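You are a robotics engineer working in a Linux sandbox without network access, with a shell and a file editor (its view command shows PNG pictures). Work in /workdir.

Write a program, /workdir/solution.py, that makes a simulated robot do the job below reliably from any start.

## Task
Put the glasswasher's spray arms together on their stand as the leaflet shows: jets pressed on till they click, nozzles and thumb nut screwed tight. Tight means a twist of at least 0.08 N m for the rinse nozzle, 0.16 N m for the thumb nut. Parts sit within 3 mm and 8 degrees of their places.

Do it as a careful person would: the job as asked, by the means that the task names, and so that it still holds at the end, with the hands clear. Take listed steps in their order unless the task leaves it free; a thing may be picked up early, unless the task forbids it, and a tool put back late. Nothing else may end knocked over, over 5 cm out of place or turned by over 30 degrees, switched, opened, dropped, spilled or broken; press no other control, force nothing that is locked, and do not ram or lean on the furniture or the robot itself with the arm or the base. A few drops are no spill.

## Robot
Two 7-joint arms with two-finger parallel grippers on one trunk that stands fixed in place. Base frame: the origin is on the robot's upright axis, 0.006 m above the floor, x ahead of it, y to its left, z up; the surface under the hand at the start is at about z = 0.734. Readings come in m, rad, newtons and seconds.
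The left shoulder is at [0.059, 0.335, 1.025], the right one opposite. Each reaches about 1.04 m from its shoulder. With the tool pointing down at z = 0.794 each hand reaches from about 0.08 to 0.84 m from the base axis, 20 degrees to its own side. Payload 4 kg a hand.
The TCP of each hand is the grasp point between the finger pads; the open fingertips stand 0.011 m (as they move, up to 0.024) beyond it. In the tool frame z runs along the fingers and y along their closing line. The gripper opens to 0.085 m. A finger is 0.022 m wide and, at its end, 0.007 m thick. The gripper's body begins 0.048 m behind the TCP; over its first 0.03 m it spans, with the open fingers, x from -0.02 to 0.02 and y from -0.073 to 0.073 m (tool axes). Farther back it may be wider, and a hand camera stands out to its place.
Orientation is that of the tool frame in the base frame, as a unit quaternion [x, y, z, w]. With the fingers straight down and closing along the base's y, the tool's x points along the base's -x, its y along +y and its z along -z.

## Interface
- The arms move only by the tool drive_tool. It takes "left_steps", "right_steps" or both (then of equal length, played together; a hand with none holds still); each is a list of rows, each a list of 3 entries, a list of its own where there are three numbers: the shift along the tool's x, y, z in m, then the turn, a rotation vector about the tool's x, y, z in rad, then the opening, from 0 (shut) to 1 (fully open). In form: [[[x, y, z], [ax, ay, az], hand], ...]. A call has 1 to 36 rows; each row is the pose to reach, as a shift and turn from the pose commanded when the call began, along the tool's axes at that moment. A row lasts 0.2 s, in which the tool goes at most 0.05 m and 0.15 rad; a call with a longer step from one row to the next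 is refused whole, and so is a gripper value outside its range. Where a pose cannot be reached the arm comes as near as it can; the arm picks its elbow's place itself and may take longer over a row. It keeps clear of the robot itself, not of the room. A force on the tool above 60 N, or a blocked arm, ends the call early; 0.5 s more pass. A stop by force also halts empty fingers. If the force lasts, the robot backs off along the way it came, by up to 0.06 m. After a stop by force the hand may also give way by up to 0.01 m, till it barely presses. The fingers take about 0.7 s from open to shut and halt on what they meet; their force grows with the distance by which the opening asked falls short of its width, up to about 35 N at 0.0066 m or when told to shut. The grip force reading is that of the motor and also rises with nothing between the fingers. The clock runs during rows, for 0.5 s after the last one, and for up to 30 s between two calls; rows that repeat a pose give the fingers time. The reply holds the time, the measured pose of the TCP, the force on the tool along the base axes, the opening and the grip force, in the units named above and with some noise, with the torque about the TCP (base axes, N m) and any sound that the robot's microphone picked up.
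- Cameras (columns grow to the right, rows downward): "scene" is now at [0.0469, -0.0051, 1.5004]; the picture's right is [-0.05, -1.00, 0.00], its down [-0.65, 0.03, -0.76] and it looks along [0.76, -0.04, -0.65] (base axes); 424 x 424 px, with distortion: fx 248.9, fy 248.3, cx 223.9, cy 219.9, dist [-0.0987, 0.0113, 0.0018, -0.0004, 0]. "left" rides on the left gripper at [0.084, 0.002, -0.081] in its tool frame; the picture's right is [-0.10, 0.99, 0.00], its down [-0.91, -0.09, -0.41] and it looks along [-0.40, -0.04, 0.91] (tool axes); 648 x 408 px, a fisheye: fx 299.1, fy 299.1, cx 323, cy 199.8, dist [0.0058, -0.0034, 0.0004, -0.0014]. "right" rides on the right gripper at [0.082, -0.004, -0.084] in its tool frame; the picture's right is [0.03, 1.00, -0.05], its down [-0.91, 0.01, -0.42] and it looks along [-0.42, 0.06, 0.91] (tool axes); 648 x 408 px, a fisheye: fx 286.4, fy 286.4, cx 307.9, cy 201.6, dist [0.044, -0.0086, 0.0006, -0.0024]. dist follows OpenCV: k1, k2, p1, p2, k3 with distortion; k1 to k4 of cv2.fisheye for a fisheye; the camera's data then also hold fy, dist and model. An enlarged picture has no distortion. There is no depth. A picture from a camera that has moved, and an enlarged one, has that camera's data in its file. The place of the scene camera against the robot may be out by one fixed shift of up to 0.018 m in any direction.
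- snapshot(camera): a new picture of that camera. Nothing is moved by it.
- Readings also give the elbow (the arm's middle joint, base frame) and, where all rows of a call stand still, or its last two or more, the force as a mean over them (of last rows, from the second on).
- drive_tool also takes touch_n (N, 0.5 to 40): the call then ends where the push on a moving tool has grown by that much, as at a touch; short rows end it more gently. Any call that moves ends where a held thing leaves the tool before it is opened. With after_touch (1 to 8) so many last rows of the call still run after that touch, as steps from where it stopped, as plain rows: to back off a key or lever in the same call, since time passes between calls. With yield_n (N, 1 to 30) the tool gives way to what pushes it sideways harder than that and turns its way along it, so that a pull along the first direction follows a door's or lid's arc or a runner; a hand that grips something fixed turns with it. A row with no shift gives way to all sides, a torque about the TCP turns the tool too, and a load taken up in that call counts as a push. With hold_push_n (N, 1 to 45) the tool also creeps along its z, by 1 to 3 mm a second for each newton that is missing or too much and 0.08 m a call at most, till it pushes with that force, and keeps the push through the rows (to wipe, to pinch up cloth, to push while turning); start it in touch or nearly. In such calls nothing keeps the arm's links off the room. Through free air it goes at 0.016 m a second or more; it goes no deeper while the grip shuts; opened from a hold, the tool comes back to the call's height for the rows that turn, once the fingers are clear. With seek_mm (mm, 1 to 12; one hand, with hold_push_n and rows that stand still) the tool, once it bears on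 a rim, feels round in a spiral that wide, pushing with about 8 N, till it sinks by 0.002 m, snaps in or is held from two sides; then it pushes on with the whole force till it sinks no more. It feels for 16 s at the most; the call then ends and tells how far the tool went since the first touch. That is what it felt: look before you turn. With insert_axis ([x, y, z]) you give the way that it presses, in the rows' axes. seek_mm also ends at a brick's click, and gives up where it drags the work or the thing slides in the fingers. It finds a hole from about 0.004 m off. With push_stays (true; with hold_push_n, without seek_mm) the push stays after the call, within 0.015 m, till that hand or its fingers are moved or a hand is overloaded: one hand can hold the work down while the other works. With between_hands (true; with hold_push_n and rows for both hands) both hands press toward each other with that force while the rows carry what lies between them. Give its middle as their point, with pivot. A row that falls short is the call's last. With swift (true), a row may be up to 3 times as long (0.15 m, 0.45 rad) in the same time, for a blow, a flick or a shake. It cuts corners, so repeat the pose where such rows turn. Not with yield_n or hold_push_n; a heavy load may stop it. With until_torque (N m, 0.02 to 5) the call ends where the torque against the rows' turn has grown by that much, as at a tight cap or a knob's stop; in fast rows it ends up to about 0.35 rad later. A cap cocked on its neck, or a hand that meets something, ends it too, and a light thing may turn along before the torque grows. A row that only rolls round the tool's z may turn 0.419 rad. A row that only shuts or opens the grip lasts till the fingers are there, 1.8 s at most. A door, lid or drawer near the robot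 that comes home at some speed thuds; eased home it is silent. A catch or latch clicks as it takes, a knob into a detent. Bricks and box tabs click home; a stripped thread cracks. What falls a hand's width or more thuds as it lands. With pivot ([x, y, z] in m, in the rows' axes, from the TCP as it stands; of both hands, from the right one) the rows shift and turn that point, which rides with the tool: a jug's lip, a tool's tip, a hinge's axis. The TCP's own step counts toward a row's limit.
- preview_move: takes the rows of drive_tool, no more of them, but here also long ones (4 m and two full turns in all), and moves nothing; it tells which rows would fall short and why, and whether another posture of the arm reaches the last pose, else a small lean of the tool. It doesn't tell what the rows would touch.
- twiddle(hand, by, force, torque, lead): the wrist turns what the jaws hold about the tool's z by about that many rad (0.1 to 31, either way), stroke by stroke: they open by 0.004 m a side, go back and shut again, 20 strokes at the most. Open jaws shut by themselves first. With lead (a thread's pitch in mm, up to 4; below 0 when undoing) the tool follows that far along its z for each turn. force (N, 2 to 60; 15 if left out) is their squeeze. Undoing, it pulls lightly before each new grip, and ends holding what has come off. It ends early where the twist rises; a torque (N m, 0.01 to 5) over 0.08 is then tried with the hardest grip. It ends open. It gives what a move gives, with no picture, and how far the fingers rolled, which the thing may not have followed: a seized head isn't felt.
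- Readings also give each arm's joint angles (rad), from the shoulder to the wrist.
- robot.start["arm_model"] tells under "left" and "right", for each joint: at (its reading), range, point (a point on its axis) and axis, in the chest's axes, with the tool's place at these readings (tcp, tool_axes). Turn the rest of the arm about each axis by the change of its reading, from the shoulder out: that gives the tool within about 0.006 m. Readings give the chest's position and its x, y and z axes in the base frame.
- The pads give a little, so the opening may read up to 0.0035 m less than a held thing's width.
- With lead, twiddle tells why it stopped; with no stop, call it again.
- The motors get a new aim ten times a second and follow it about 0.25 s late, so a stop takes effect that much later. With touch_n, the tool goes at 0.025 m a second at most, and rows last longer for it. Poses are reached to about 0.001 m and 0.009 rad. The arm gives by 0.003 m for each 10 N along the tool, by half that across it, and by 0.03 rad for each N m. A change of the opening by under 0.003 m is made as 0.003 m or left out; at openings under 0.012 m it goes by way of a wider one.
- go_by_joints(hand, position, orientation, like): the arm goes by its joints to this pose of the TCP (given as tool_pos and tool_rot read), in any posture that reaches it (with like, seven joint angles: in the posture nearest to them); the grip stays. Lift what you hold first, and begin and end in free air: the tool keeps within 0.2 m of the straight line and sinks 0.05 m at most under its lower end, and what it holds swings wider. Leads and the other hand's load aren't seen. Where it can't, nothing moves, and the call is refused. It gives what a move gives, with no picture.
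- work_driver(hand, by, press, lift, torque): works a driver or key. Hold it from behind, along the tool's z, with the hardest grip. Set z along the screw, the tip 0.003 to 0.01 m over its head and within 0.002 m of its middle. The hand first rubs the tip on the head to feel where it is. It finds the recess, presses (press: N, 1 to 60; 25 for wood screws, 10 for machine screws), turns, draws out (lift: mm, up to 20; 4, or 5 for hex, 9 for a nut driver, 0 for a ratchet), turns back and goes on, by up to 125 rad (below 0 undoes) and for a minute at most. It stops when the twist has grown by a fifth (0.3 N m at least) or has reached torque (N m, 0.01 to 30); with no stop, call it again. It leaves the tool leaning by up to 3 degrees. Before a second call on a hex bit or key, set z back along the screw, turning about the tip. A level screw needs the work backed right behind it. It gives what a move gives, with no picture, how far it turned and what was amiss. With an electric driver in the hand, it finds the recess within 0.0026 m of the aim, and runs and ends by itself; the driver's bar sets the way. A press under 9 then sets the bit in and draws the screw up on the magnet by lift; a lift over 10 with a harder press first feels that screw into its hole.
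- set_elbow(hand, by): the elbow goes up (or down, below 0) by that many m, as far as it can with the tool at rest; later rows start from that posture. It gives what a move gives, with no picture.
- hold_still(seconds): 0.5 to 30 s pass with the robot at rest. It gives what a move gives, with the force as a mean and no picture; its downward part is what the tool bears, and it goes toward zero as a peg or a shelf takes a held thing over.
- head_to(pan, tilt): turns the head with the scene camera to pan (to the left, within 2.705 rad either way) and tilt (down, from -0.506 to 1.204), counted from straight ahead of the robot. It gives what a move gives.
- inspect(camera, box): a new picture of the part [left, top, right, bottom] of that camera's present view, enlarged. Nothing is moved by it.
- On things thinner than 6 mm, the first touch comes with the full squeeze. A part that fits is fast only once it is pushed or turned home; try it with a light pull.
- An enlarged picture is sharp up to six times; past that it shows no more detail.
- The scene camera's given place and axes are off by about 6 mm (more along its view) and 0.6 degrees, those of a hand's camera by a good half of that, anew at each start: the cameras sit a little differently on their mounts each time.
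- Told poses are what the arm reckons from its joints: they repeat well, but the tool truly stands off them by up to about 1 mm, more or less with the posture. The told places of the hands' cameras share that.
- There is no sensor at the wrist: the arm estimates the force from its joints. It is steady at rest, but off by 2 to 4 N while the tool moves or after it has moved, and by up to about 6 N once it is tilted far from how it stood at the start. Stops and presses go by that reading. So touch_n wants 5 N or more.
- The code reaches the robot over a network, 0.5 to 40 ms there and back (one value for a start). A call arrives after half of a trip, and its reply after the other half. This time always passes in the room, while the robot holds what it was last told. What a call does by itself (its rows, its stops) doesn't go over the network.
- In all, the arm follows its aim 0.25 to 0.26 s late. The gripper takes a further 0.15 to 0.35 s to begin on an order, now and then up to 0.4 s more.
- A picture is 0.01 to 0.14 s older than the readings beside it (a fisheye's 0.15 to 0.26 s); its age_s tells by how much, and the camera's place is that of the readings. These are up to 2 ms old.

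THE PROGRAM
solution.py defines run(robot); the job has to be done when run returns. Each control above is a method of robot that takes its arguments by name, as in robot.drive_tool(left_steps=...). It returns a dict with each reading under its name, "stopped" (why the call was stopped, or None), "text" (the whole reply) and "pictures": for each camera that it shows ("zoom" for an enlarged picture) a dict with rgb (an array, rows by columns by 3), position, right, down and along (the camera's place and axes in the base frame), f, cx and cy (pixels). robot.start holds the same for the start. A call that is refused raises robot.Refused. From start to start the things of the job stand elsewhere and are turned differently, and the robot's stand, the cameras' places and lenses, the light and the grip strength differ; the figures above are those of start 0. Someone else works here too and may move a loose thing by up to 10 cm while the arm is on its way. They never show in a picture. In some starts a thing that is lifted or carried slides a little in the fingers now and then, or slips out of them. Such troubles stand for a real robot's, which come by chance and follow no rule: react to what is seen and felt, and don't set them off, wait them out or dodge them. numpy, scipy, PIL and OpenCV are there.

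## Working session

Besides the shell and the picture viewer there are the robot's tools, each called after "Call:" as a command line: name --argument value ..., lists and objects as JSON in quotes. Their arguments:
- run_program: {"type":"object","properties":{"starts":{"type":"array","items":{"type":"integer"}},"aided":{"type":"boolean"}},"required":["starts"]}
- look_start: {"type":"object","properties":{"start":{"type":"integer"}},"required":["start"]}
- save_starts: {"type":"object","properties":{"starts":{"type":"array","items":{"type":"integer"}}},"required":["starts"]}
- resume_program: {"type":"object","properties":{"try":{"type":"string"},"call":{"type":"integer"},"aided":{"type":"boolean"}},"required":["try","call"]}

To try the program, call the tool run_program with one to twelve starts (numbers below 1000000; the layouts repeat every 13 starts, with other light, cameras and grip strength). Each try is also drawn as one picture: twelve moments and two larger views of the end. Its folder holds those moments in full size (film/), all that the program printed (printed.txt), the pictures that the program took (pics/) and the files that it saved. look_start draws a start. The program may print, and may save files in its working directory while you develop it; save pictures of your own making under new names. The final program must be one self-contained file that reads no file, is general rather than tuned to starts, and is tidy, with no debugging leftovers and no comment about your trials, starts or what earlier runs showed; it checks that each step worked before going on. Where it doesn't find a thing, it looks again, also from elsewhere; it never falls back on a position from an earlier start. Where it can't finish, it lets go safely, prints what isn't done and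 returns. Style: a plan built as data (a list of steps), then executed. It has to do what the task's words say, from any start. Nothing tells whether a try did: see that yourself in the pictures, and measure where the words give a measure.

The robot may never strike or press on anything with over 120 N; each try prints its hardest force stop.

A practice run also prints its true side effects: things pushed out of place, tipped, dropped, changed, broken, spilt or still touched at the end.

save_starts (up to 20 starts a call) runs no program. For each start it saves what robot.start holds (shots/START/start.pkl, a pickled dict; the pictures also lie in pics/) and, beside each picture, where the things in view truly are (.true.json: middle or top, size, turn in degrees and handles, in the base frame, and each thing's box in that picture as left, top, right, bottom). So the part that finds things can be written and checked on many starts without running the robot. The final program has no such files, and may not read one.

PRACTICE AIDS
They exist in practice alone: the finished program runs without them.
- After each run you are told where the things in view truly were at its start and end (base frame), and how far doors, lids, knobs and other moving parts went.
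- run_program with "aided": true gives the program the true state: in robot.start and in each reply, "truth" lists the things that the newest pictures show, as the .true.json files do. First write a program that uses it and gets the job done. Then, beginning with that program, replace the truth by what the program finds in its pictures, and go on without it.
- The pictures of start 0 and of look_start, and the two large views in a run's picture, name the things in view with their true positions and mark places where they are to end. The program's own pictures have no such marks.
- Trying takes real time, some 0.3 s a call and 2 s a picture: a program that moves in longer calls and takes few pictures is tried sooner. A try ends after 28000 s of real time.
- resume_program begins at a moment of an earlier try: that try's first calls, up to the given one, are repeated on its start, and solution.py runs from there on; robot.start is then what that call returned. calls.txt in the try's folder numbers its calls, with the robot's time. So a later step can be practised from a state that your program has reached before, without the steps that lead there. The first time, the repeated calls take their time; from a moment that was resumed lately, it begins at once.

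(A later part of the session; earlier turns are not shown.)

Call:
run_program --starts '[100,101,102,103,104,105,106,107,108,109,110,111]'

```text
start 100: the program ran to its end; ended at 1243 s after 571 calls; force stops 0; side effects: none; picture: runs/073_start100/film.png
truly, at the start (base frame, m): spindle stand middle [0.568, -0.441, 0.808], turned -153.0 degrees; bearing bush middle [0.308, -0.529, 0.75], turned -92.0 degrees; wash arm middle [0.836, -0.176, 0.757], turned 126.0 degrees; spacer sleeve middle [0.421, -0.673, 0.758], turned 140.0 degrees; rinse arm middle [0.277, -0.725, 0.754], turned 141.0 degrees; bearing bush middle [0.248, -0.599, 0.75], turned 55.0 degrees; wash jet middle [0.835, -0.283, 0.752], turned -44.0 degrees; wash jet middle [0.761, -0.234, 0.752], turned -30.0 degrees; wash jet middle [0.713, -0.27, 0.752], turned -96.0 degrees; rinse nozzle middle [0.347, -0.596, 0.754], turned -46.0 degrees; rinse nozzle middle [0.338, -0.653, 0.754], turned 2.0 degrees; thumb nut middle [0.373, -0.692, 0.753], turned 158.0 degrees; parts tray middle [0.334, -0.679, 0.746], turned -131.0 degrees; glasswasher arm set leaflet middle [0.653, -0.775, 0.872], turned -134.0 degrees
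truly, at the end (base frame, m): spindle stand middle [0.568, -0.441, 0.808], turned -153.0 degrees; bearing bush middle [0.568, -0.441, 0.856], turned -61.0 degrees; wash arm middle [0.568, -0.44, 0.788], turned -150.0 degrees; spacer sleeve middle [0.568, -0.441, 0.814], turned 156.0 degrees; rinse arm middle [0.568, -0.441, 0.84], turned 117.0 degrees; bearing bush middle [0.568, -0.441, 0.767], turned -115.0 degrees; wash jet middle [0.463, -0.5, 0.803], turned -16.0 degrees; wash jet middle [0.511, -0.473, 0.803], turned -74.0 degrees; wash jet middle [0.674, -0.381, 0.803], turned -68.0 degrees; wash jet middle [0.625, -0.408, 0.803], turned 146.0 degrees; rinse nozzle middle [0.525, -0.355, 0.854], turned 16.0 degrees; rinse nozzle middle [0.611, -0.527, 0.854], turned 87.0 degrees; thumb nut middle [0.568, -0.441, 0.875], turned 123.0 degrees; parts tray middle [0.334, -0.679, 0.746], turned -131.0 degrees
The spray arms are assembled.

start 101: the program ran to its end; ended at 1143 s after 543 calls; force stops 0; side effects: none; picture: runs/073_start101/film.png
truly, at the start (base frame, m): spindle stand middle [0.606, -0.483, 0.811], turned -96.0 degrees; bearing bush middle [0.306, -0.553, 0.755], turned 7.0 degrees; wash arm middle [0.854, -0.155, 0.761], turned 166.0 degrees; spacer sleeve middle [0.48, -0.628, 0.763], turned -60.0 degrees; rinse arm middle [0.327, -0.739, 0.759], turned 153.0 degrees; bearing bush middle [0.445, -0.697, 0.755], turned 103.0 degrees; wash jet middle [0.726, -0.238, 0.757], turned -38.0 degrees; wash jet middle [0.75, -0.185, 0.757], turned -94.0 degrees; wash jet middle [0.347, -0.657, 0.757], turned 39.0 degrees; wash jet middle [0.385, -0.593, 0.757], turned 41.0 degrees; rinse nozzle middle [0.82,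 -0.276, 0.758], turned -92.0 degrees; rinse nozzle middle [0.869, -0.226, 0.758], turned 95.0 degrees; thumb nut middle [0.302, -0.613, 0.758], turned -35.0 degrees; parts tray middle [0.381, -0.679, 0.751], turned -122.0 degrees; glasswasher arm set leaflet middle [0.678, -0.811, 0.877], turned -133.0 degrees
truly, at the end (base frame, m): spindle stand middle [0.606, -0.483, 0.811], turned -96.0 degrees; bearing bush middle [0.606, -0.483, 0.857], turned 15.0 degrees; wash arm middle [0.605, -0.484, 0.791], turned 85.0 degrees; spacer sleeve middle [0.606, -0.484, 0.816], turned 25.0 degrees; rinse arm middle [0.606, -0.484, 0.842], turned 174.0 degrees; wash jet middle [0.611, -0.421, 0.806], turned -90.0 degrees; wash jet middle [0.616, -0.367, 0.806], turned -85.0 degrees; wash jet middle [0.6, -0.547, 0.806], turned 105.0 degrees; wash jet middle [0.595, -0.601, 0.806], turned 49.0 degrees; rinse nozzle middle [0.698, -0.493, 0.855], turned -136.0 degrees; rinse nozzle middle [0.513, -0.474, 0.855], turned 58.0 degrees; thumb nut middle [0.606, -0.483, 0.875], turned 10.0 degrees; parts tray middle [0.381, -0.679, 0.751], turned -122.0 degrees
The spray arms are assembled.

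start 102: the program ran to its end; ended at 1532 s after 749 calls; force stops 0; side effects: none; picture: runs/073_start102/film.png
truly, at the start (base frame, m): spindle stand middle [0.707, -0.096, 0.811], turned -95.0 degrees; bearing bush middle [0.519, -0.38, 0.755], turned -100.0 degrees; wash arm middle [0.699, 0.233, 0.761], turned -20.0 degrees; spacer sleeve middle [0.681, -0.335, 0.763], turned -3.0 degrees; rinse arm middle [0.625, -0.508, 0.759], turned -177.0 degrees; bearing bush middle [0.671, -0.412, 0.755], turned 157.0 degrees; wash jet middle [0.742, 0.148, 0.757], turned 22.0 degrees; wash jet middle [0.667, 0.168, 0.757], turned 156.0 degrees; wash jet middle [0.633, -0.415, 0.757], turned -41.0 degrees; wash jet middle [0.657, 0.092, 0.757], turned 106.0 degrees; rinse nozzle middle [0.609, -0.331, 0.758], turned -129.0 degrees; rinse nozzle middle [0.767, 0.048, 0.758], turned 165.0 degrees; thumb nut middle [0.539, -0.425, 0.758], turned 59.0 degrees; parts tray middle [0.635, -0.435, 0.751], turned -86.0 degrees; parts tray middle [0.711, 0.158, 0.751], turned -93.0 degrees
truly, at the end (base frame, m): spindle stand middle [0.706, -0.096, 0.811], turned -95.0 degrees; bearing bush middle [0.706, -0.096, 0.772], turned -14.0 degrees; wash arm middle [0.707, -0.096, 0.792], turned -94.0 degrees; spacer sleeve middle [0.706, -0.096, 0.817], turned 15.0 degrees; rinse arm middle [0.706, -0.096, 0.843], turned 176.0 degrees; bearing bush middle [0.707, -0.096, 0.859], turned -158.0 degrees; wash jet middle [0.714, 0.022, 0.806], turned 11.0 degrees; wash jet middle [0.711, -0.032, 0.806], turned 134.0 degrees; wash jet middle [0.699, -0.215, 0.806], turned -46.0 degrees; wash jet middle [0.703, -0.16, 0.806], turned 95.0 degrees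; rinse nozzle middle [0.8, -0.103, 0.856], turned 11.0 degrees; rinse nozzle middle [0.613, -0.09, 0.856], turned -74.0 degrees; thumb nut middle [0.706, -0.096, 0.877], turned -65.0 degrees; parts tray middle [0.635, -0.435, 0.751], turned -86.0 degrees
The spray arms are assembled.

start 103: the program ran to its end; ended at 1296 s after 618 calls; force stops 0; side effects: none; picture: runs/073_start103/film.png
truly, at the start (base frame, m): spindle stand middle [0.72, -0.136, 0.804], turned -116.0 degrees; bearing bush middle [0.558, -0.362, 0.747], turned 103.0 degrees; wash arm middle [0.7, 0.218, 0.754], turned -167.0 degrees; spacer sleeve middle [0.757, -0.325, 0.755], turned -144.0 degrees; rinse arm middle [0.624, -0.499, 0.751], turned -3.0 degrees; bearing bush middle [0.713, -0.409, 0.747], turned -29.0 degrees; wash jet middle [0.646, -0.326, 0.749], turned 116.0 degrees; wash jet middle [0.663, 0.111, 0.749], turned 62.0 degrees; wash jet middle [0.627, -0.381, 0.749], turned 14.0 degrees; wash jet middle [0.784, 0.041, 0.749], turned 170.0 degrees; rinse nozzle middle [0.784, 0.143, 0.751], turned -112.0 degrees; rinse nozzle middle [0.693, 0.068, 0.751], turned -49.0 degrees; thumb nut middle [0.545, -0.303, 0.75], turned 155.0 degrees; parts tray middle [0.662, -0.407, 0.743], turned -103.0 degrees
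truly, at the end (base frame, m): spindle stand middle [0.72, -0.136, 0.804], turned -116.0 degrees; bearing bush middle [0.72, -0.136, 0.764], turned 151.0 degrees; wash arm middle [0.72, -0.136, 0.785], turned -115.0 degrees; spacer sleeve middle [0.72, -0.136, 0.81], turned -97.0 degrees; rinse arm middle [0.719, -0.136, 0.836], turned -27.0 degrees; bearing bush middle [0.72, -0.137, 0.852], turned -9.0 degrees; wash jet middle [0.747, -0.077, 0.799], turned 149.0 degrees; wash jet middle [0.693, -0.195, 0.799], turned 36.0 degrees; wash jet middle [0.77, -0.027, 0.799], turned 20.0 degrees; wash jet middle [0.67, -0.245, 0.799], turned 158.0 degrees; rinse nozzle middle [0.635, -0.093, 0.85], turned 126.0 degrees; rinse nozzle middle [0.804, -0.18, 0.85], turned 166.0 degrees; thumb nut middle [0.72, -0.136, 0.87], turned 146.0 degrees; parts tray middle [0.662, -0.407, 0.743], turned -103.0 degrees
The spray arms are assembled.

start 104: the program ran to its end; ended at 1271 s after 592 calls; force stops 0; side effects: none; picture: runs/073_start104/film.png
truly, at the start (base frame, m): spindle stand middle [0.729, -0.067, 0.806], turned -69.0 degrees; bearing bush middle [0.573, -0.329, 0.745], turned -89.0 degrees; wash arm middle [0.743, 0.354, 0.752], turned -10.0 degrees; spacer sleeve middle [0.744, -0.363, 0.754], turned 157.0 degrees; rinse arm middle [0.677, -0.484, 0.749], turned -16.0 degrees; bearing bush middle [0.548, -0.384, 0.745], turned 11.0 degrees; wash jet middle [0.791, 0.259, 0.747], turned 75.0 degrees; wash jet middle [0.689, 0.273, 0.747], turned -137.0 degrees; wash jet middle [0.675, 0.203, 0.747], turned 87.0 degrees; wash jet middle [0.776, 0.178, 0.747], turned 176.0 degrees; rinse nozzle middle [0.655, -0.345, 0.749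], turned 145.0 degrees; rinse nozzle middle [0.632, -0.388, 0.749], turned -6.0 degrees; thumb nut middle [0.718, -0.422, 0.748], turned -159.0 degrees; parts tray middle [0.673, -0.405, 0.741], turned -95.0 degrees
truly, at the end (base frame, m): spindle stand middle [0.729, -0.067, 0.806], turned -69.0 degrees; bearing bush middle [0.729, -0.067, 0.763], turned -21.0 degrees; wash arm middle [0.729, -0.067, 0.785], turned -66.0 degrees; spacer sleeve middle [0.73, -0.067, 0.812], turned 170.0 degrees; rinse arm middle [0.73, -0.067, 0.84], turned 20.0 degrees; bearing bush middle [0.729, -0.067, 0.857], turned 39.0 degrees; wash jet middle [0.677, 0.05, 0.801], turned 3.0 degrees; wash jet middle [0.757, -0.13, 0.801], turned 170.0 degrees; wash jet middle [0.781, -0.184, 0.801], turned 35.0 degrees; wash jet middle [0.701, -0.004, 0.801], turned 136.0 degrees; rinse nozzle middle [0.634, -0.101, 0.854], turned 150.0 degrees; rinse nozzle middle [0.825, -0.033, 0.854], turned 14.0 degrees; thumb nut middle [0.729, -0.067, 0.876], turned 169.0 degrees
The spray arms are assembled.

start 105: the program ran to its end; ended at 1243 s after 595 calls; force stops 0; side effects: none; picture: runs/073_start105/film.png
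truly, at the start (base frame, m): spindle stand middle [0.724, -0.079, 0.812], turned -85.0 degrees; bearing bush middle [0.556, -0.307, 0.759], turned 52.0 degrees; wash arm middle [0.679, 0.3, 0.765], turned 169.0 degrees; spacer sleeve middle [0.727, -0.329, 0.767], turned -76.0 degrees; rinse arm middle [0.694, -0.472, 0.763], turned -172.0 degrees; bearing bush middle [0.554, -0.382, 0.759], turned -163.0 degrees; wash jet middle [0.763, 0.207, 0.761], turned -121.0 degrees; wash jet middle [0.671, -0.36, 0.761], turned -62.0 degrees; wash jet middle [0.648, 0.17, 0.761], turned 170.0 degrees; wash jet middle [0.758, 0.141, 0.761], turned 121.0 degrees; rinse nozzle middle [0.658, -0.294, 0.762], turned -162.0 degrees; rinse nozzle middle [0.633, 0.232, 0.762], turned -63.0 degrees; thumb nut middle [0.717, -0.388, 0.762], turned -127.0 degrees; parts tray middle [0.68, -0.388, 0.756], turned -84.0 degrees; parts tray middle [0.694, 0.234, 0.756], turned -94.0 degrees
truly, at the end (base frame, m): spindle stand middle [0.723, -0.079, 0.812], turned -85.0 degrees; bearing bush middle [0.724, -0.079, 0.856], turned -1.0 degrees; wash arm middle [0.723, -0.079, 0.794], turned 95.0 degrees; spacer sleeve middle [0.724, -0.079, 0.817], turned -50.0 degrees; rinse arm middle [0.724, -0.079, 0.841], turned -177.0 degrees; bearing bush middle [0.724, -0.079, 0.775], turned -144.0 degrees; wash jet middle [0.718, -0.019, 0.807], turned -131.0 degrees; wash jet middle [0.732, -0.19, 0.807], turned -90.0 degrees; wash jet middle [0.728, -0.139, 0.807], turned 159.0 degrees; wash jet middle [0.714, 0.031, 0.807], turned 128.0 degrees; rinse nozzle middle [0.636, -0.084, 0.854], turned 12.0 degrees; rinse nozzle middle [0.811, -0.075, 0.854], turned 15.0 degrees; thumb nut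 middle [0.723, -0.079, 0.873], turned -156.0 degrees
The spray arms are assembled.

start 106: the program ran to its end; ended at 1219 s after 572 calls; force stops 0; side effects: none; picture: runs/073_start106/film.png
truly, at the start (base frame, m): spindle stand middle [0.699, -0.029, 0.809], turned -96.0 degrees; bearing bush middle [0.786, -0.261, 0.751], turned 75.0 degrees; wash arm middle [0.677, 0.295, 0.758], turned -180.0 degrees; spacer sleeve middle [0.78, -0.196, 0.759], turned 161.0 degrees; rinse arm middle [0.757, -0.384, 0.755], turned -162.0 degrees; bearing bush middle [0.644, -0.327, 0.751], turned 173.0 degrees; wash jet middle [0.732, 0.211, 0.753], turned -114.0 degrees; wash jet middle [0.664, 0.201, 0.753], turned -167.0 degrees; wash jet middle [0.658, 0.124, 0.753], turned 74.0 degrees; wash jet middle [0.755, 0.113, 0.753], turned -55.0 degrees; rinse nozzle middle [0.693, -0.198, 0.755], turned 6.0 degrees; rinse nozzle middle [0.719, -0.267, 0.755], turned 52.0 degrees; thumb nut middle [0.614, -0.203, 0.754], turned 109.0 degrees; parts tray middle [0.694, 0.22, 0.747], turned -94.0 degrees; parts tray middle [0.753, -0.29, 0.747], turned -79.0 degrees
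truly, at the end (base frame, m): spindle stand middle [0.699, -0.029, 0.809], turned -96.0 degrees; bearing bush middle [0.699, -0.029, 0.858], turned 98.0 degrees; wash arm middle [0.699, -0.029, 0.789], turned 87.0 degrees; spacer sleeve middle [0.699, -0.029, 0.815], turned -169.0 degrees; rinse arm middle [0.699, -0.029, 0.842], turned 173.0 degrees; bearing bush middle [0.699, -0.029, 0.768], turned -161.0 degrees; wash jet middle [0.702, 0.037, 0.804], turned -136.0 degrees; wash jet middle [0.693, -0.152, 0.804], turned 172.0 degrees; wash jet middle [0.695, -0.096, 0.804], turned 10.0 degrees; wash jet middle [0.705, 0.093, 0.804], turned -76.0 degrees; rinse nozzle middle [0.603, -0.017, 0.856], turned -71.0 degrees; rinse nozzle middle [0.795, -0.042, 0.856], turned 52.0 degrees; thumb nut middle [0.699, -0.029, 0.877], turned 96.0 degrees
The spray arms are assembled.

start 107: the program ran to its end; ended at 1286 s after 606 calls; force stops 0; side effects: none; picture: runs/073_start107/film.png
truly, at the start (base frame, m): spindle stand middle [0.726, -0.132, 0.816], turned -104.0 degrees; bearing bush middle [0.763, -0.37, 0.758], turned -75.0 degrees; wash arm middle [0.699, 0.249, 0.764], turned -158.0 degrees; spacer sleeve middle [0.751, -0.295, 0.766], turned -79.0 degrees; rinse arm middle [0.685, -0.453, 0.762], turned -163.0 degrees; bearing bush middle [0.572, -0.381, 0.758], turned 18.0 degrees; wash jet middle [0.754, 0.162, 0.76], turned -138.0 degrees; wash jet middle [0.641, 0.174, 0.76], turned 94.0 degrees; wash jet middle [0.66, -0.29, 0.76], turned -46.0 degrees; wash jet middle [0.783, 0.104, 0.76], turned -23.0 degrees; rinse nozzle middle [0.683, 0.087, 0.761], turned -134.0 degrees; rinse nozzle middle [0.654, -0.38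, 0.761], turned 88.0 degrees; thumb nut middle [0.56, -0.328, 0.761], turned 61.0 degrees; parts tray middle [0.704, 0.187, 0.753], turned -87.0 degrees; parts tray middle [0.687, -0.391, 0.753], turned -88.0 degrees
truly, at the end (base frame, m): spindle stand middle [0.726, -0.132, 0.816], turned -104.0 degrees; bearing bush middle [0.726, -0.132, 0.865], turned -57.0 degrees; wash arm middle [0.726, -0.132, 0.796], turned -105.0 degrees; spacer sleeve middle [0.726, -0.133, 0.822], turned -45.0 degrees; rinse arm middle [0.726, -0.133, 0.849], turned 164.0 degrees; bearing bush middle [0.726, -0.133, 0.775], turned 81.0 degrees; wash jet middle [0.709, -0.196, 0.811], turned -136.0 degrees; wash jet middle [0.743, -0.068, 0.811], turned 78.0 degrees; wash jet middle [0.758, -0.014, 0.811], turned -31.0 degrees; wash jet middle [0.694, -0.25, 0.811], turned -53.0 degrees; rinse nozzle middle [0.633, -0.106, 0.863], turned 18.0 degrees; rinse nozzle middle [0.819, -0.16, 0.863], turned -108.0 degrees; thumb nut middle [0.726, -0.132, 0.884], turned -5.0 degrees
calibrate the hand cameras: the wash arm is not where it was seen
The spray arms are assembled.

start 108: the program ran to its end; ended at 1255 s after 588 calls; force stops 0; side effects: none; picture: runs/073_start108/film.png
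truly, at the start (base frame, m): spindle stand middle [0.687, -0.054, 0.795], turned -105.0 degrees; bearing bush middle [0.606, -0.309, 0.741], turned -108.0 degrees; wash arm middle [0.651, 0.363, 0.747], turned 168.0 degrees; spacer sleeve middle [0.782, -0.233, 0.748], turned -94.0 degrees; rinse arm middle [0.696, -0.418, 0.745], turned -172.0 degrees; bearing bush middle [0.79, -0.322, 0.741], turned 117.0 degrees; wash jet middle [0.729, 0.288, 0.743], turned 176.0 degrees; wash jet middle [0.644, 0.277, 0.743], turned -27.0 degrees; wash jet middle [0.704, -0.23, 0.743], turned 47.0 degrees; wash jet middle [0.651, 0.243, 0.743], turned 158.0 degrees; rinse nozzle middle [0.702, -0.318, 0.744], turned -124.0 degrees; rinse nozzle middle [0.755, 0.237, 0.744], turned -82.0 degrees; thumb nut middle [0.596, -0.231, 0.744], turned -4.0 degrees; parts tray middle [0.672, 0.312, 0.737], turned -81.0 degrees; parts tray middle [0.719, -0.333, 0.737], turned -92.0 degrees
truly, at the end (base frame, m): spindle stand middle [0.687, -0.054, 0.795], turned -105.0 degrees; bearing bush middle [0.687, -0.054, 0.757], turned -94.0 degrees; wash arm middle [0.686, -0.054, 0.776], turned 74.0 degrees; spacer sleeve middle [0.686, -0.054, 0.801], turned -133.0 degrees; rinse arm middle [0.686, -0.054, 0.825], turned 164.0 degrees; bearing bush middle [0.687, -0.054, 0.841], turned 130.0 degrees; wash jet middle [0.704, 0.006, 0.79], turned 132.0 degrees; wash jet middle [0.655, -0.164, 0.79], turned -17.0 degrees; wash jet middle [0.718, 0.056, 0.79], turned -41.0 degrees; wash jet middle [0.669, -0.114, 0.79], turned 170.0 degrees; rinse nozzle middle [0.773, -0.079, 0.838], turned -11.0 degrees; rinse nozzle middle [0.599, -0.029, 0.838], turned 0.0 degrees; thumb nut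 middle [0.687, -0.054, 0.858], turned 148.0 degrees; parts tray middle [0.672, 0.312, 0.737], turned -81.0 degrees
The spray arms are assembled.

start 109: the program ran to its end; ended at 1323 s after 631 calls; force stops 0; side effects: none; picture: runs/073_start109/film.png
truly, at the start (base frame, m): spindle stand middle [0.715, 0.01, 0.815], turned -116.0 degrees; bearing bush middle [0.744, -0.304, 0.76], turned -177.0 degrees; wash arm middle [0.693, 0.401, 0.766], turned -179.0 degrees; spacer sleeve middle [0.743, -0.249, 0.768], turned -36.0 degrees; rinse arm middle [0.671, -0.402, 0.764], turned 179.0 degrees; bearing bush middle [0.593, -0.321, 0.76], turned 163.0 degrees; wash jet middle [0.766, 0.305, 0.762], turned -108.0 degrees; wash jet middle [0.668, 0.269, 0.762], turned 126.0 degrees; wash jet middle [0.648, 0.228, 0.762], turned 131.0 degrees; wash jet middle [0.661, -0.328, 0.762], turned 23.0 degrees; rinse nozzle middle [0.681, -0.227, 0.764], turned -7.0 degrees; rinse nozzle middle [0.758, 0.2, 0.764], turned -11.0 degrees; thumb nut middle [0.57, -0.215, 0.763], turned -39.0 degrees; parts tray middle [0.692, -0.314, 0.757], turned -92.0 degrees; parts tray middle [0.699, 0.314, 0.757], turned -88.0 degrees
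truly, at the end (base frame, m): spindle stand middle [0.715, 0.01, 0.815], turned -116.0 degrees; bearing bush middle [0.715, 0.009, 0.862], turned -145.0 degrees; wash arm middle [0.715, 0.009, 0.796], turned 64.0 degrees; spacer sleeve middle [0.715, 0.009, 0.821], turned -19.0 degrees; rinse arm middle [0.715, 0.009, 0.846], turned 152.0 degrees; bearing bush middle [0.715, 0.009, 0.776], turned -148.0 degrees; wash jet middle [0.767, 0.113, 0.81], turned -120.0 degrees; wash jet middle [0.743, 0.066, 0.81], turned 68.0 degrees; wash jet middle [0.663, -0.095, 0.81], turned 90.0 degrees; wash jet middle [0.687, -0.047, 0.81], turned 27.0 degrees; rinse nozzle middle [0.796, -0.034, 0.859], turned -8.0 degrees; rinse nozzle middle [0.634, 0.052, 0.859], turned 60.0 degrees; thumb nut middle [0.715, 0.01, 0.879], turned 36.0 degrees
The spray arms are assembled.

start 110: the program ran to its end; ended at 1353 s after 648 calls; force stops 0; side effects: none; picture: runs/073_start110/film.png
truly, at the start (base frame, m): spindle stand middle [0.721, -0.096, 0.812], turned -104.0 degrees; bearing bush middle [0.608, -0.265, 0.755], turned 136.0 degrees; wash arm middle [0.745, 0.321, 0.761], turned 177.0 degrees; spacer sleeve middle [0.779, -0.279, 0.763], turned 143.0 degrees; rinse arm middle [0.702, -0.455, 0.759], turned -17.0 degrees; bearing bush middle [0.574, -0.344, 0.755], turned 22.0 degrees; wash jet middle [0.776, 0.183, 0.757], turned 38.0 degrees; wash jet middle [0.68, 0.204, 0.757], turned 150.0 degrees; wash jet middle [0.648, 0.143, 0.757], turned -47.0 degrees; wash jet middle [0.79, 0.132, 0.757], turned -93.0 degrees; rinse nozzle middle [0.652, -0.301, 0.758], turned 34.0 degrees; rinse nozzle middle [0.667, -0.366, 0.758], turned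 -19.0 degrees; thumb nut middle [0.734, -0.371, 0.758], turned 137.0 degrees; parts tray middle [0.731, 0.22, 0.751], turned -101.0 degrees; parts tray middle [0.695, -0.382, 0.751], turned -97.0 degrees
truly, at the end (base frame, m): spindle stand middle [0.721, -0.096, 0.812], turned -104.0 degrees; bearing bush middle [0.722, -0.097, 0.859], turned 110.0 degrees; wash arm middle [0.722, -0.097, 0.792], turned 76.0 degrees; spacer sleeve middle [0.722, -0.097, 0.818], turned 130.0 degrees; rinse arm middle [0.722, -0.097, 0.844], turned -12.0 degrees; bearing bush middle [0.721, -0.096, 0.772], turned 72.0 degrees; wash jet middle [0.737, -0.034, 0.807], turned 6.0 degrees; wash jet middle [0.706, -0.159, 0.807], turned 117.0 degrees; wash jet middle [0.693, -0.212, 0.807], turned -78.0 degrees; wash jet middle [0.751, 0.019, 0.807], turned -78.0 degrees; rinse nozzle middle [0.814, -0.117, 0.857], turned 1.0 degrees; rinse nozzle middle [0.63, -0.076, 0.857], turned -135.0 degrees; thumb nut middle [0.721, -0.096, 0.878], turned 1.0 degrees
put on nozzle 2: the nozzle is not where it was seen
The spray arms are assembled.

start 111: the program ran to its end; ended at 1544 s after 744 calls; force stops 0; side effects: none; picture: runs/073_start111/film.png
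truly, at the start (base frame, m): spindle stand middle [0.725, -0.052, 0.813], turned -127.0 degrees; bearing bush middle [0.593, -0.318, 0.752], turned 69.0 degrees; wash arm middle [0.654, 0.292, 0.759], turned 14.0 degrees; spacer sleeve middle [0.749, -0.329, 0.761], turned 24.0 degrees; rinse arm middle [0.706, -0.442, 0.756], turned -170.0 degrees; bearing bush middle [0.613, -0.408, 0.752], turned 134.0 degrees; wash jet middle [0.751, 0.182, 0.754], turned -77.0 degrees; wash jet middle [0.637, 0.196, 0.754], turned 175.0 degrees; wash jet middle [0.67, 0.144, 0.754], turned -168.0 degrees; wash jet middle [0.752, 0.136, 0.754], turned 82.0 degrees; rinse nozzle middle [0.657, -0.314, 0.756], turned -36.0 degrees; rinse nozzle middle [0.673, -0.393, 0.756], turned -6.0 degrees; thumb nut middle [0.755, -0.387, 0.755], turned -107.0 degrees; parts tray middle [0.711, -0.389, 0.748], turned -87.0 degrees; parts tray middle [0.684, 0.206, 0.748], turned -71.0 degrees
truly, at the end (base frame, m): spindle stand middle [0.726, -0.052, 0.813], turned -127.0 degrees; bearing bush middle [0.726, -0.052, 0.77], turned 70.0 degrees; wash arm middle [0.726, -0.052, 0.792], turned 50.0 degrees; spacer sleeve middle [0.725, -0.053, 0.82], turned 81.0 degrees; rinse arm middle [0.725, -0.052, 0.847], turned 141.0 degrees; bearing bush middle [0.726, -0.052, 0.865], turned 170.0 degrees; wash jet middle [0.681, -0.105, 0.808], turned -72.0 degrees; wash jet middle [0.809, 0.046, 0.808], turned 166.0 degrees; wash jet middle [0.771, 0.002, 0.808], turned 153.0 degrees; wash jet middle [0.642, -0.15, 0.808], turned 44.0 degrees; rinse nozzle middle [0.804, -0.117, 0.862], turned -30.0 degrees; rinse nozzle middle [0.646, 0.012, 0.862], turned 60.0 degrees; thumb nut middle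 [0.726, -0.052, 0.884], turned 53.0 degrees
The spray arms are assembled.
```

```bash
cd /workdir && cmp solution.py old/solution_073.py && echo same && python -m py_compile solution.py && wc solution.py && ls runs | tail -14 && ls runs/073_start111 && grep -nE "open\(|imwrite|truth|pickle|np\.load|np\.save" solution.py | head
```

```text
same
  2370  14744 118348 solution.py
070_start97
072_start97
073_start100
073_start101
073_start102
073_start103
073_start104
073_start105
073_start106
073_start107
073_start108
073_start109
073_start110
073_start111
calls.txt
film
film.png
pics
printed.txt
solution.py
1010:    def open(self, gap):
1017:        self.open(0)
1450:        arm.open(FULL_GAP)
1616:        arm.open(max(hold.width, 2 * kind.radius) + PLAY)
1618:        arm.open(hold.width + PLAY)
1656:        arm.open(FULL_GAP)
1658:        arm.open(width + PLAY)
1661:        helper.open(0)
1671:        arm.open(width + PLAY)
1684:        arm.open(arm.held_width + PLAY)
```

```bash
cd /workdir && for d in runs/073_start*; do echo "== $d"; cat $d/printed.txt | tail -8; done
```

```text
== runs/073_start100
The spray arms are assembled.
== runs/073_start101
The spray arms are assembled.
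== runs/073_start102
The spray arms are assembled.
== runs/073_start103
The spray arms are assembled.
== runs/073_start104
The spray arms are assembled.
== runs/073_start105
The spray arms are assembled.
== runs/073_start106
The spray arms are assembled.
== runs/073_start107
calibrate the hand cameras: the wash arm is not where it was seen
The spray arms are assembled.
== runs/073_start108
The spray arms are assembled.
== runs/073_start109
The spray arms are assembled.
== runs/073_start110
put on nozzle 2: the nozzle is not where it was seen
The spray arms are assembled.
== runs/073_start111
The spray arms are assembled.
```

View /workdir/runs/073_start111/film.png

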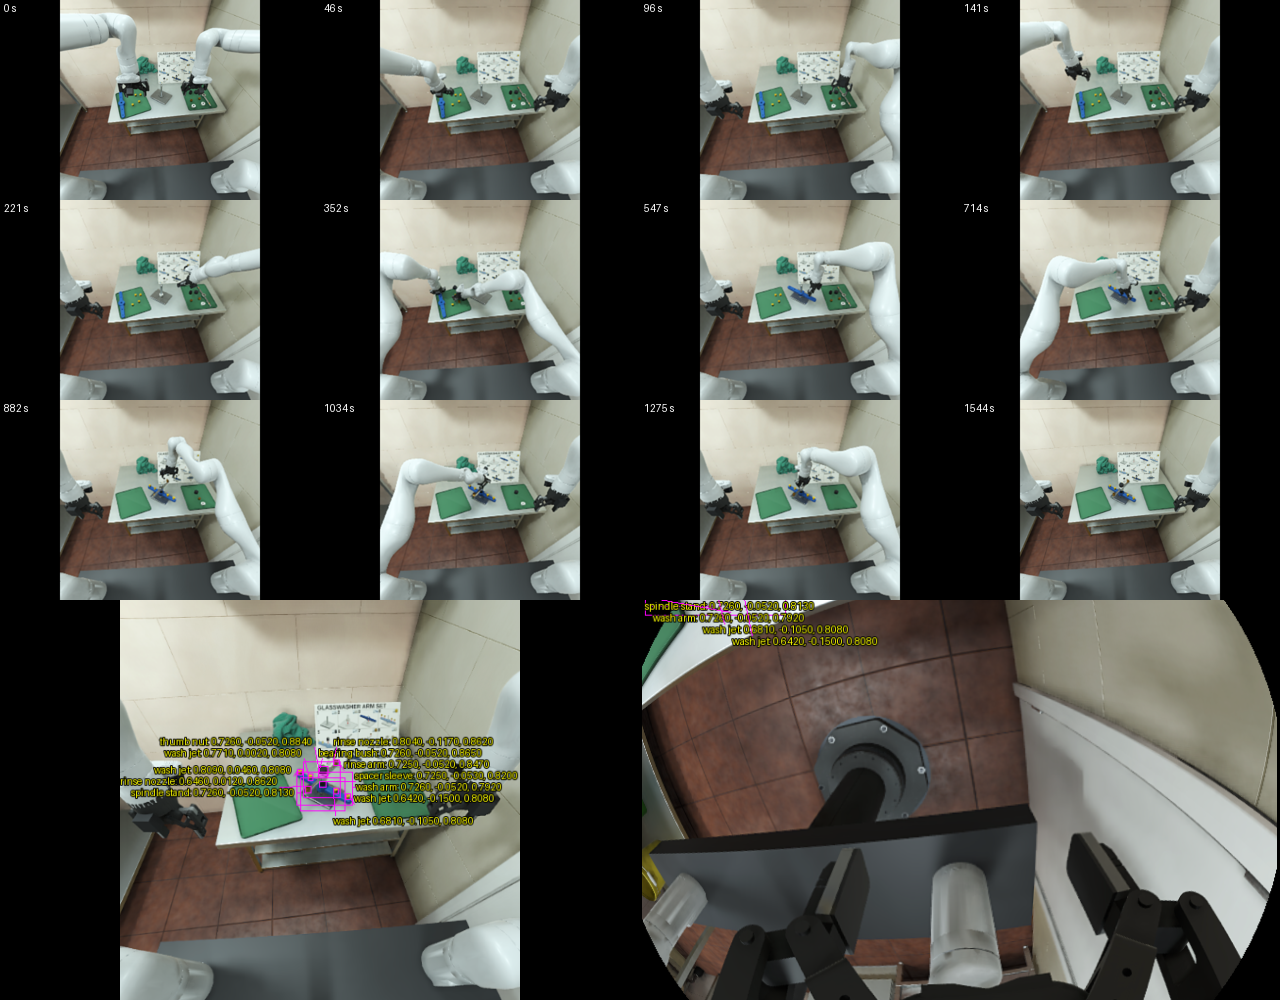

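```bash
cd /workdir && for d in runs/073_start*; do cmp solution.py $d/solution.py; echo "$d $(wc -l < $d/calls.txt) twiddle=$(grep -c twiddle $d/calls.txt) snap=$(grep -cE 'snapshot|inspect' $d/calls.txt)"; done; head -c 1500 runs/073_start102/calls.txt; echo; awk '{print $1,$2,$3,$4,$5}' runs/073_start102/calls.txt | grep -nE "twiddle" | head -60
```

```text
runs/073_start100 571 twiddle=0 snap=92
runs/073_start101 543 twiddle=0 snap=91
runs/073_start102 749 twiddle=0 snap=119
runs/073_start103 618 twiddle=0 snap=106
runs/073_start104 592 twiddle=0 snap=101
runs/073_start105 595 twiddle=0 snap=101
runs/073_start106 572 twiddle=0 snap=97
runs/073_start107 606 twiddle=0 snap=104
runs/073_start108 588 twiddle=0 snap=101
runs/073_start109 631 twiddle=0 snap=101
runs/073_start110 648 twiddle=0 snap=113
runs/073_start111 744 twiddle=0 snap=111
1 0.1 s snapshot
2 8.2 s go_by_joints
3 16.0 s go_by_joints
4 16.0 s snapshot
5 19.3 s go_by_joints
6 20.6 s drive_tool
7 20.6 s snapshot
8 20.7 s inspect
9 24.3 s go_by_joints
10 25.4 s drive_tool
11 25.5 s inspect
12 26.9 s go_by_joints
13 28.2 s drive_tool
14 28.3 s inspect
15 32.5 s go_by_joints
16 33.8 s drive_tool
17 33.8 s inspect
18 36.8 s go_by_joints
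19 38.1 s drive_tool
20 38.1 s inspect
21 40.9 s go_by_joints
22 42.2 s drive_tool
23 42.2 s inspect
24 44.7 s go_by_joints
25 46.0 s drive_tool
26 46.0 s inspect
27 49.4 s go_by_joints
28 50.8 s drive_tool
29 50.8 s inspect
30 53.5 s drive_tool
31 54.8 s drive_tool
32 54.9 s inspect
33 58.7 s go_by_joints
34 60.0 s drive_tool
35 60.0 s inspect
36 62.9 s go_by_joints
37 64.2 s drive_tool
38 64.2 s inspect
39 66.0 s drive_tool
40 70.6 s go_by_joints
41 72.8 s go_by_joints
42 74.1 s drive_tool
43 74.1 s snapshot
44 74.2 s inspect
45 76.6 s go_by_joints
46 77.9 s drive_tool
47 77.9 s inspect
48 79.3 s go_by_joints
49 80.7 s drive_tool
50 80.7 s inspect
51 85.5 s go_by_joints
52 86.8 s drive_tool
53 86.8 s inspect
54 90.2 s go_by_joints
55 91.6 s drive_tool
56 91.6 s inspect
57 96.3 s go_by_joints
58 97.6 s drive_tool
59 97.6 s inspect
60 101.4 s go_by_joints
61 102.7 s drive_tool
62 102.7 s inspect
63 105.4 s go_by_joints
64 106.7 s drive_tool
65 106.7 s inspect
66 111.1 s go_by_joints
67 112.4 s drive_tool
68 112.4 s inspect
69 115.7 s go_by_joints
70 117.0 s drive_tool
71 117.0 s inspect
72 119.2 s go_by_joints
73 120.5 
```

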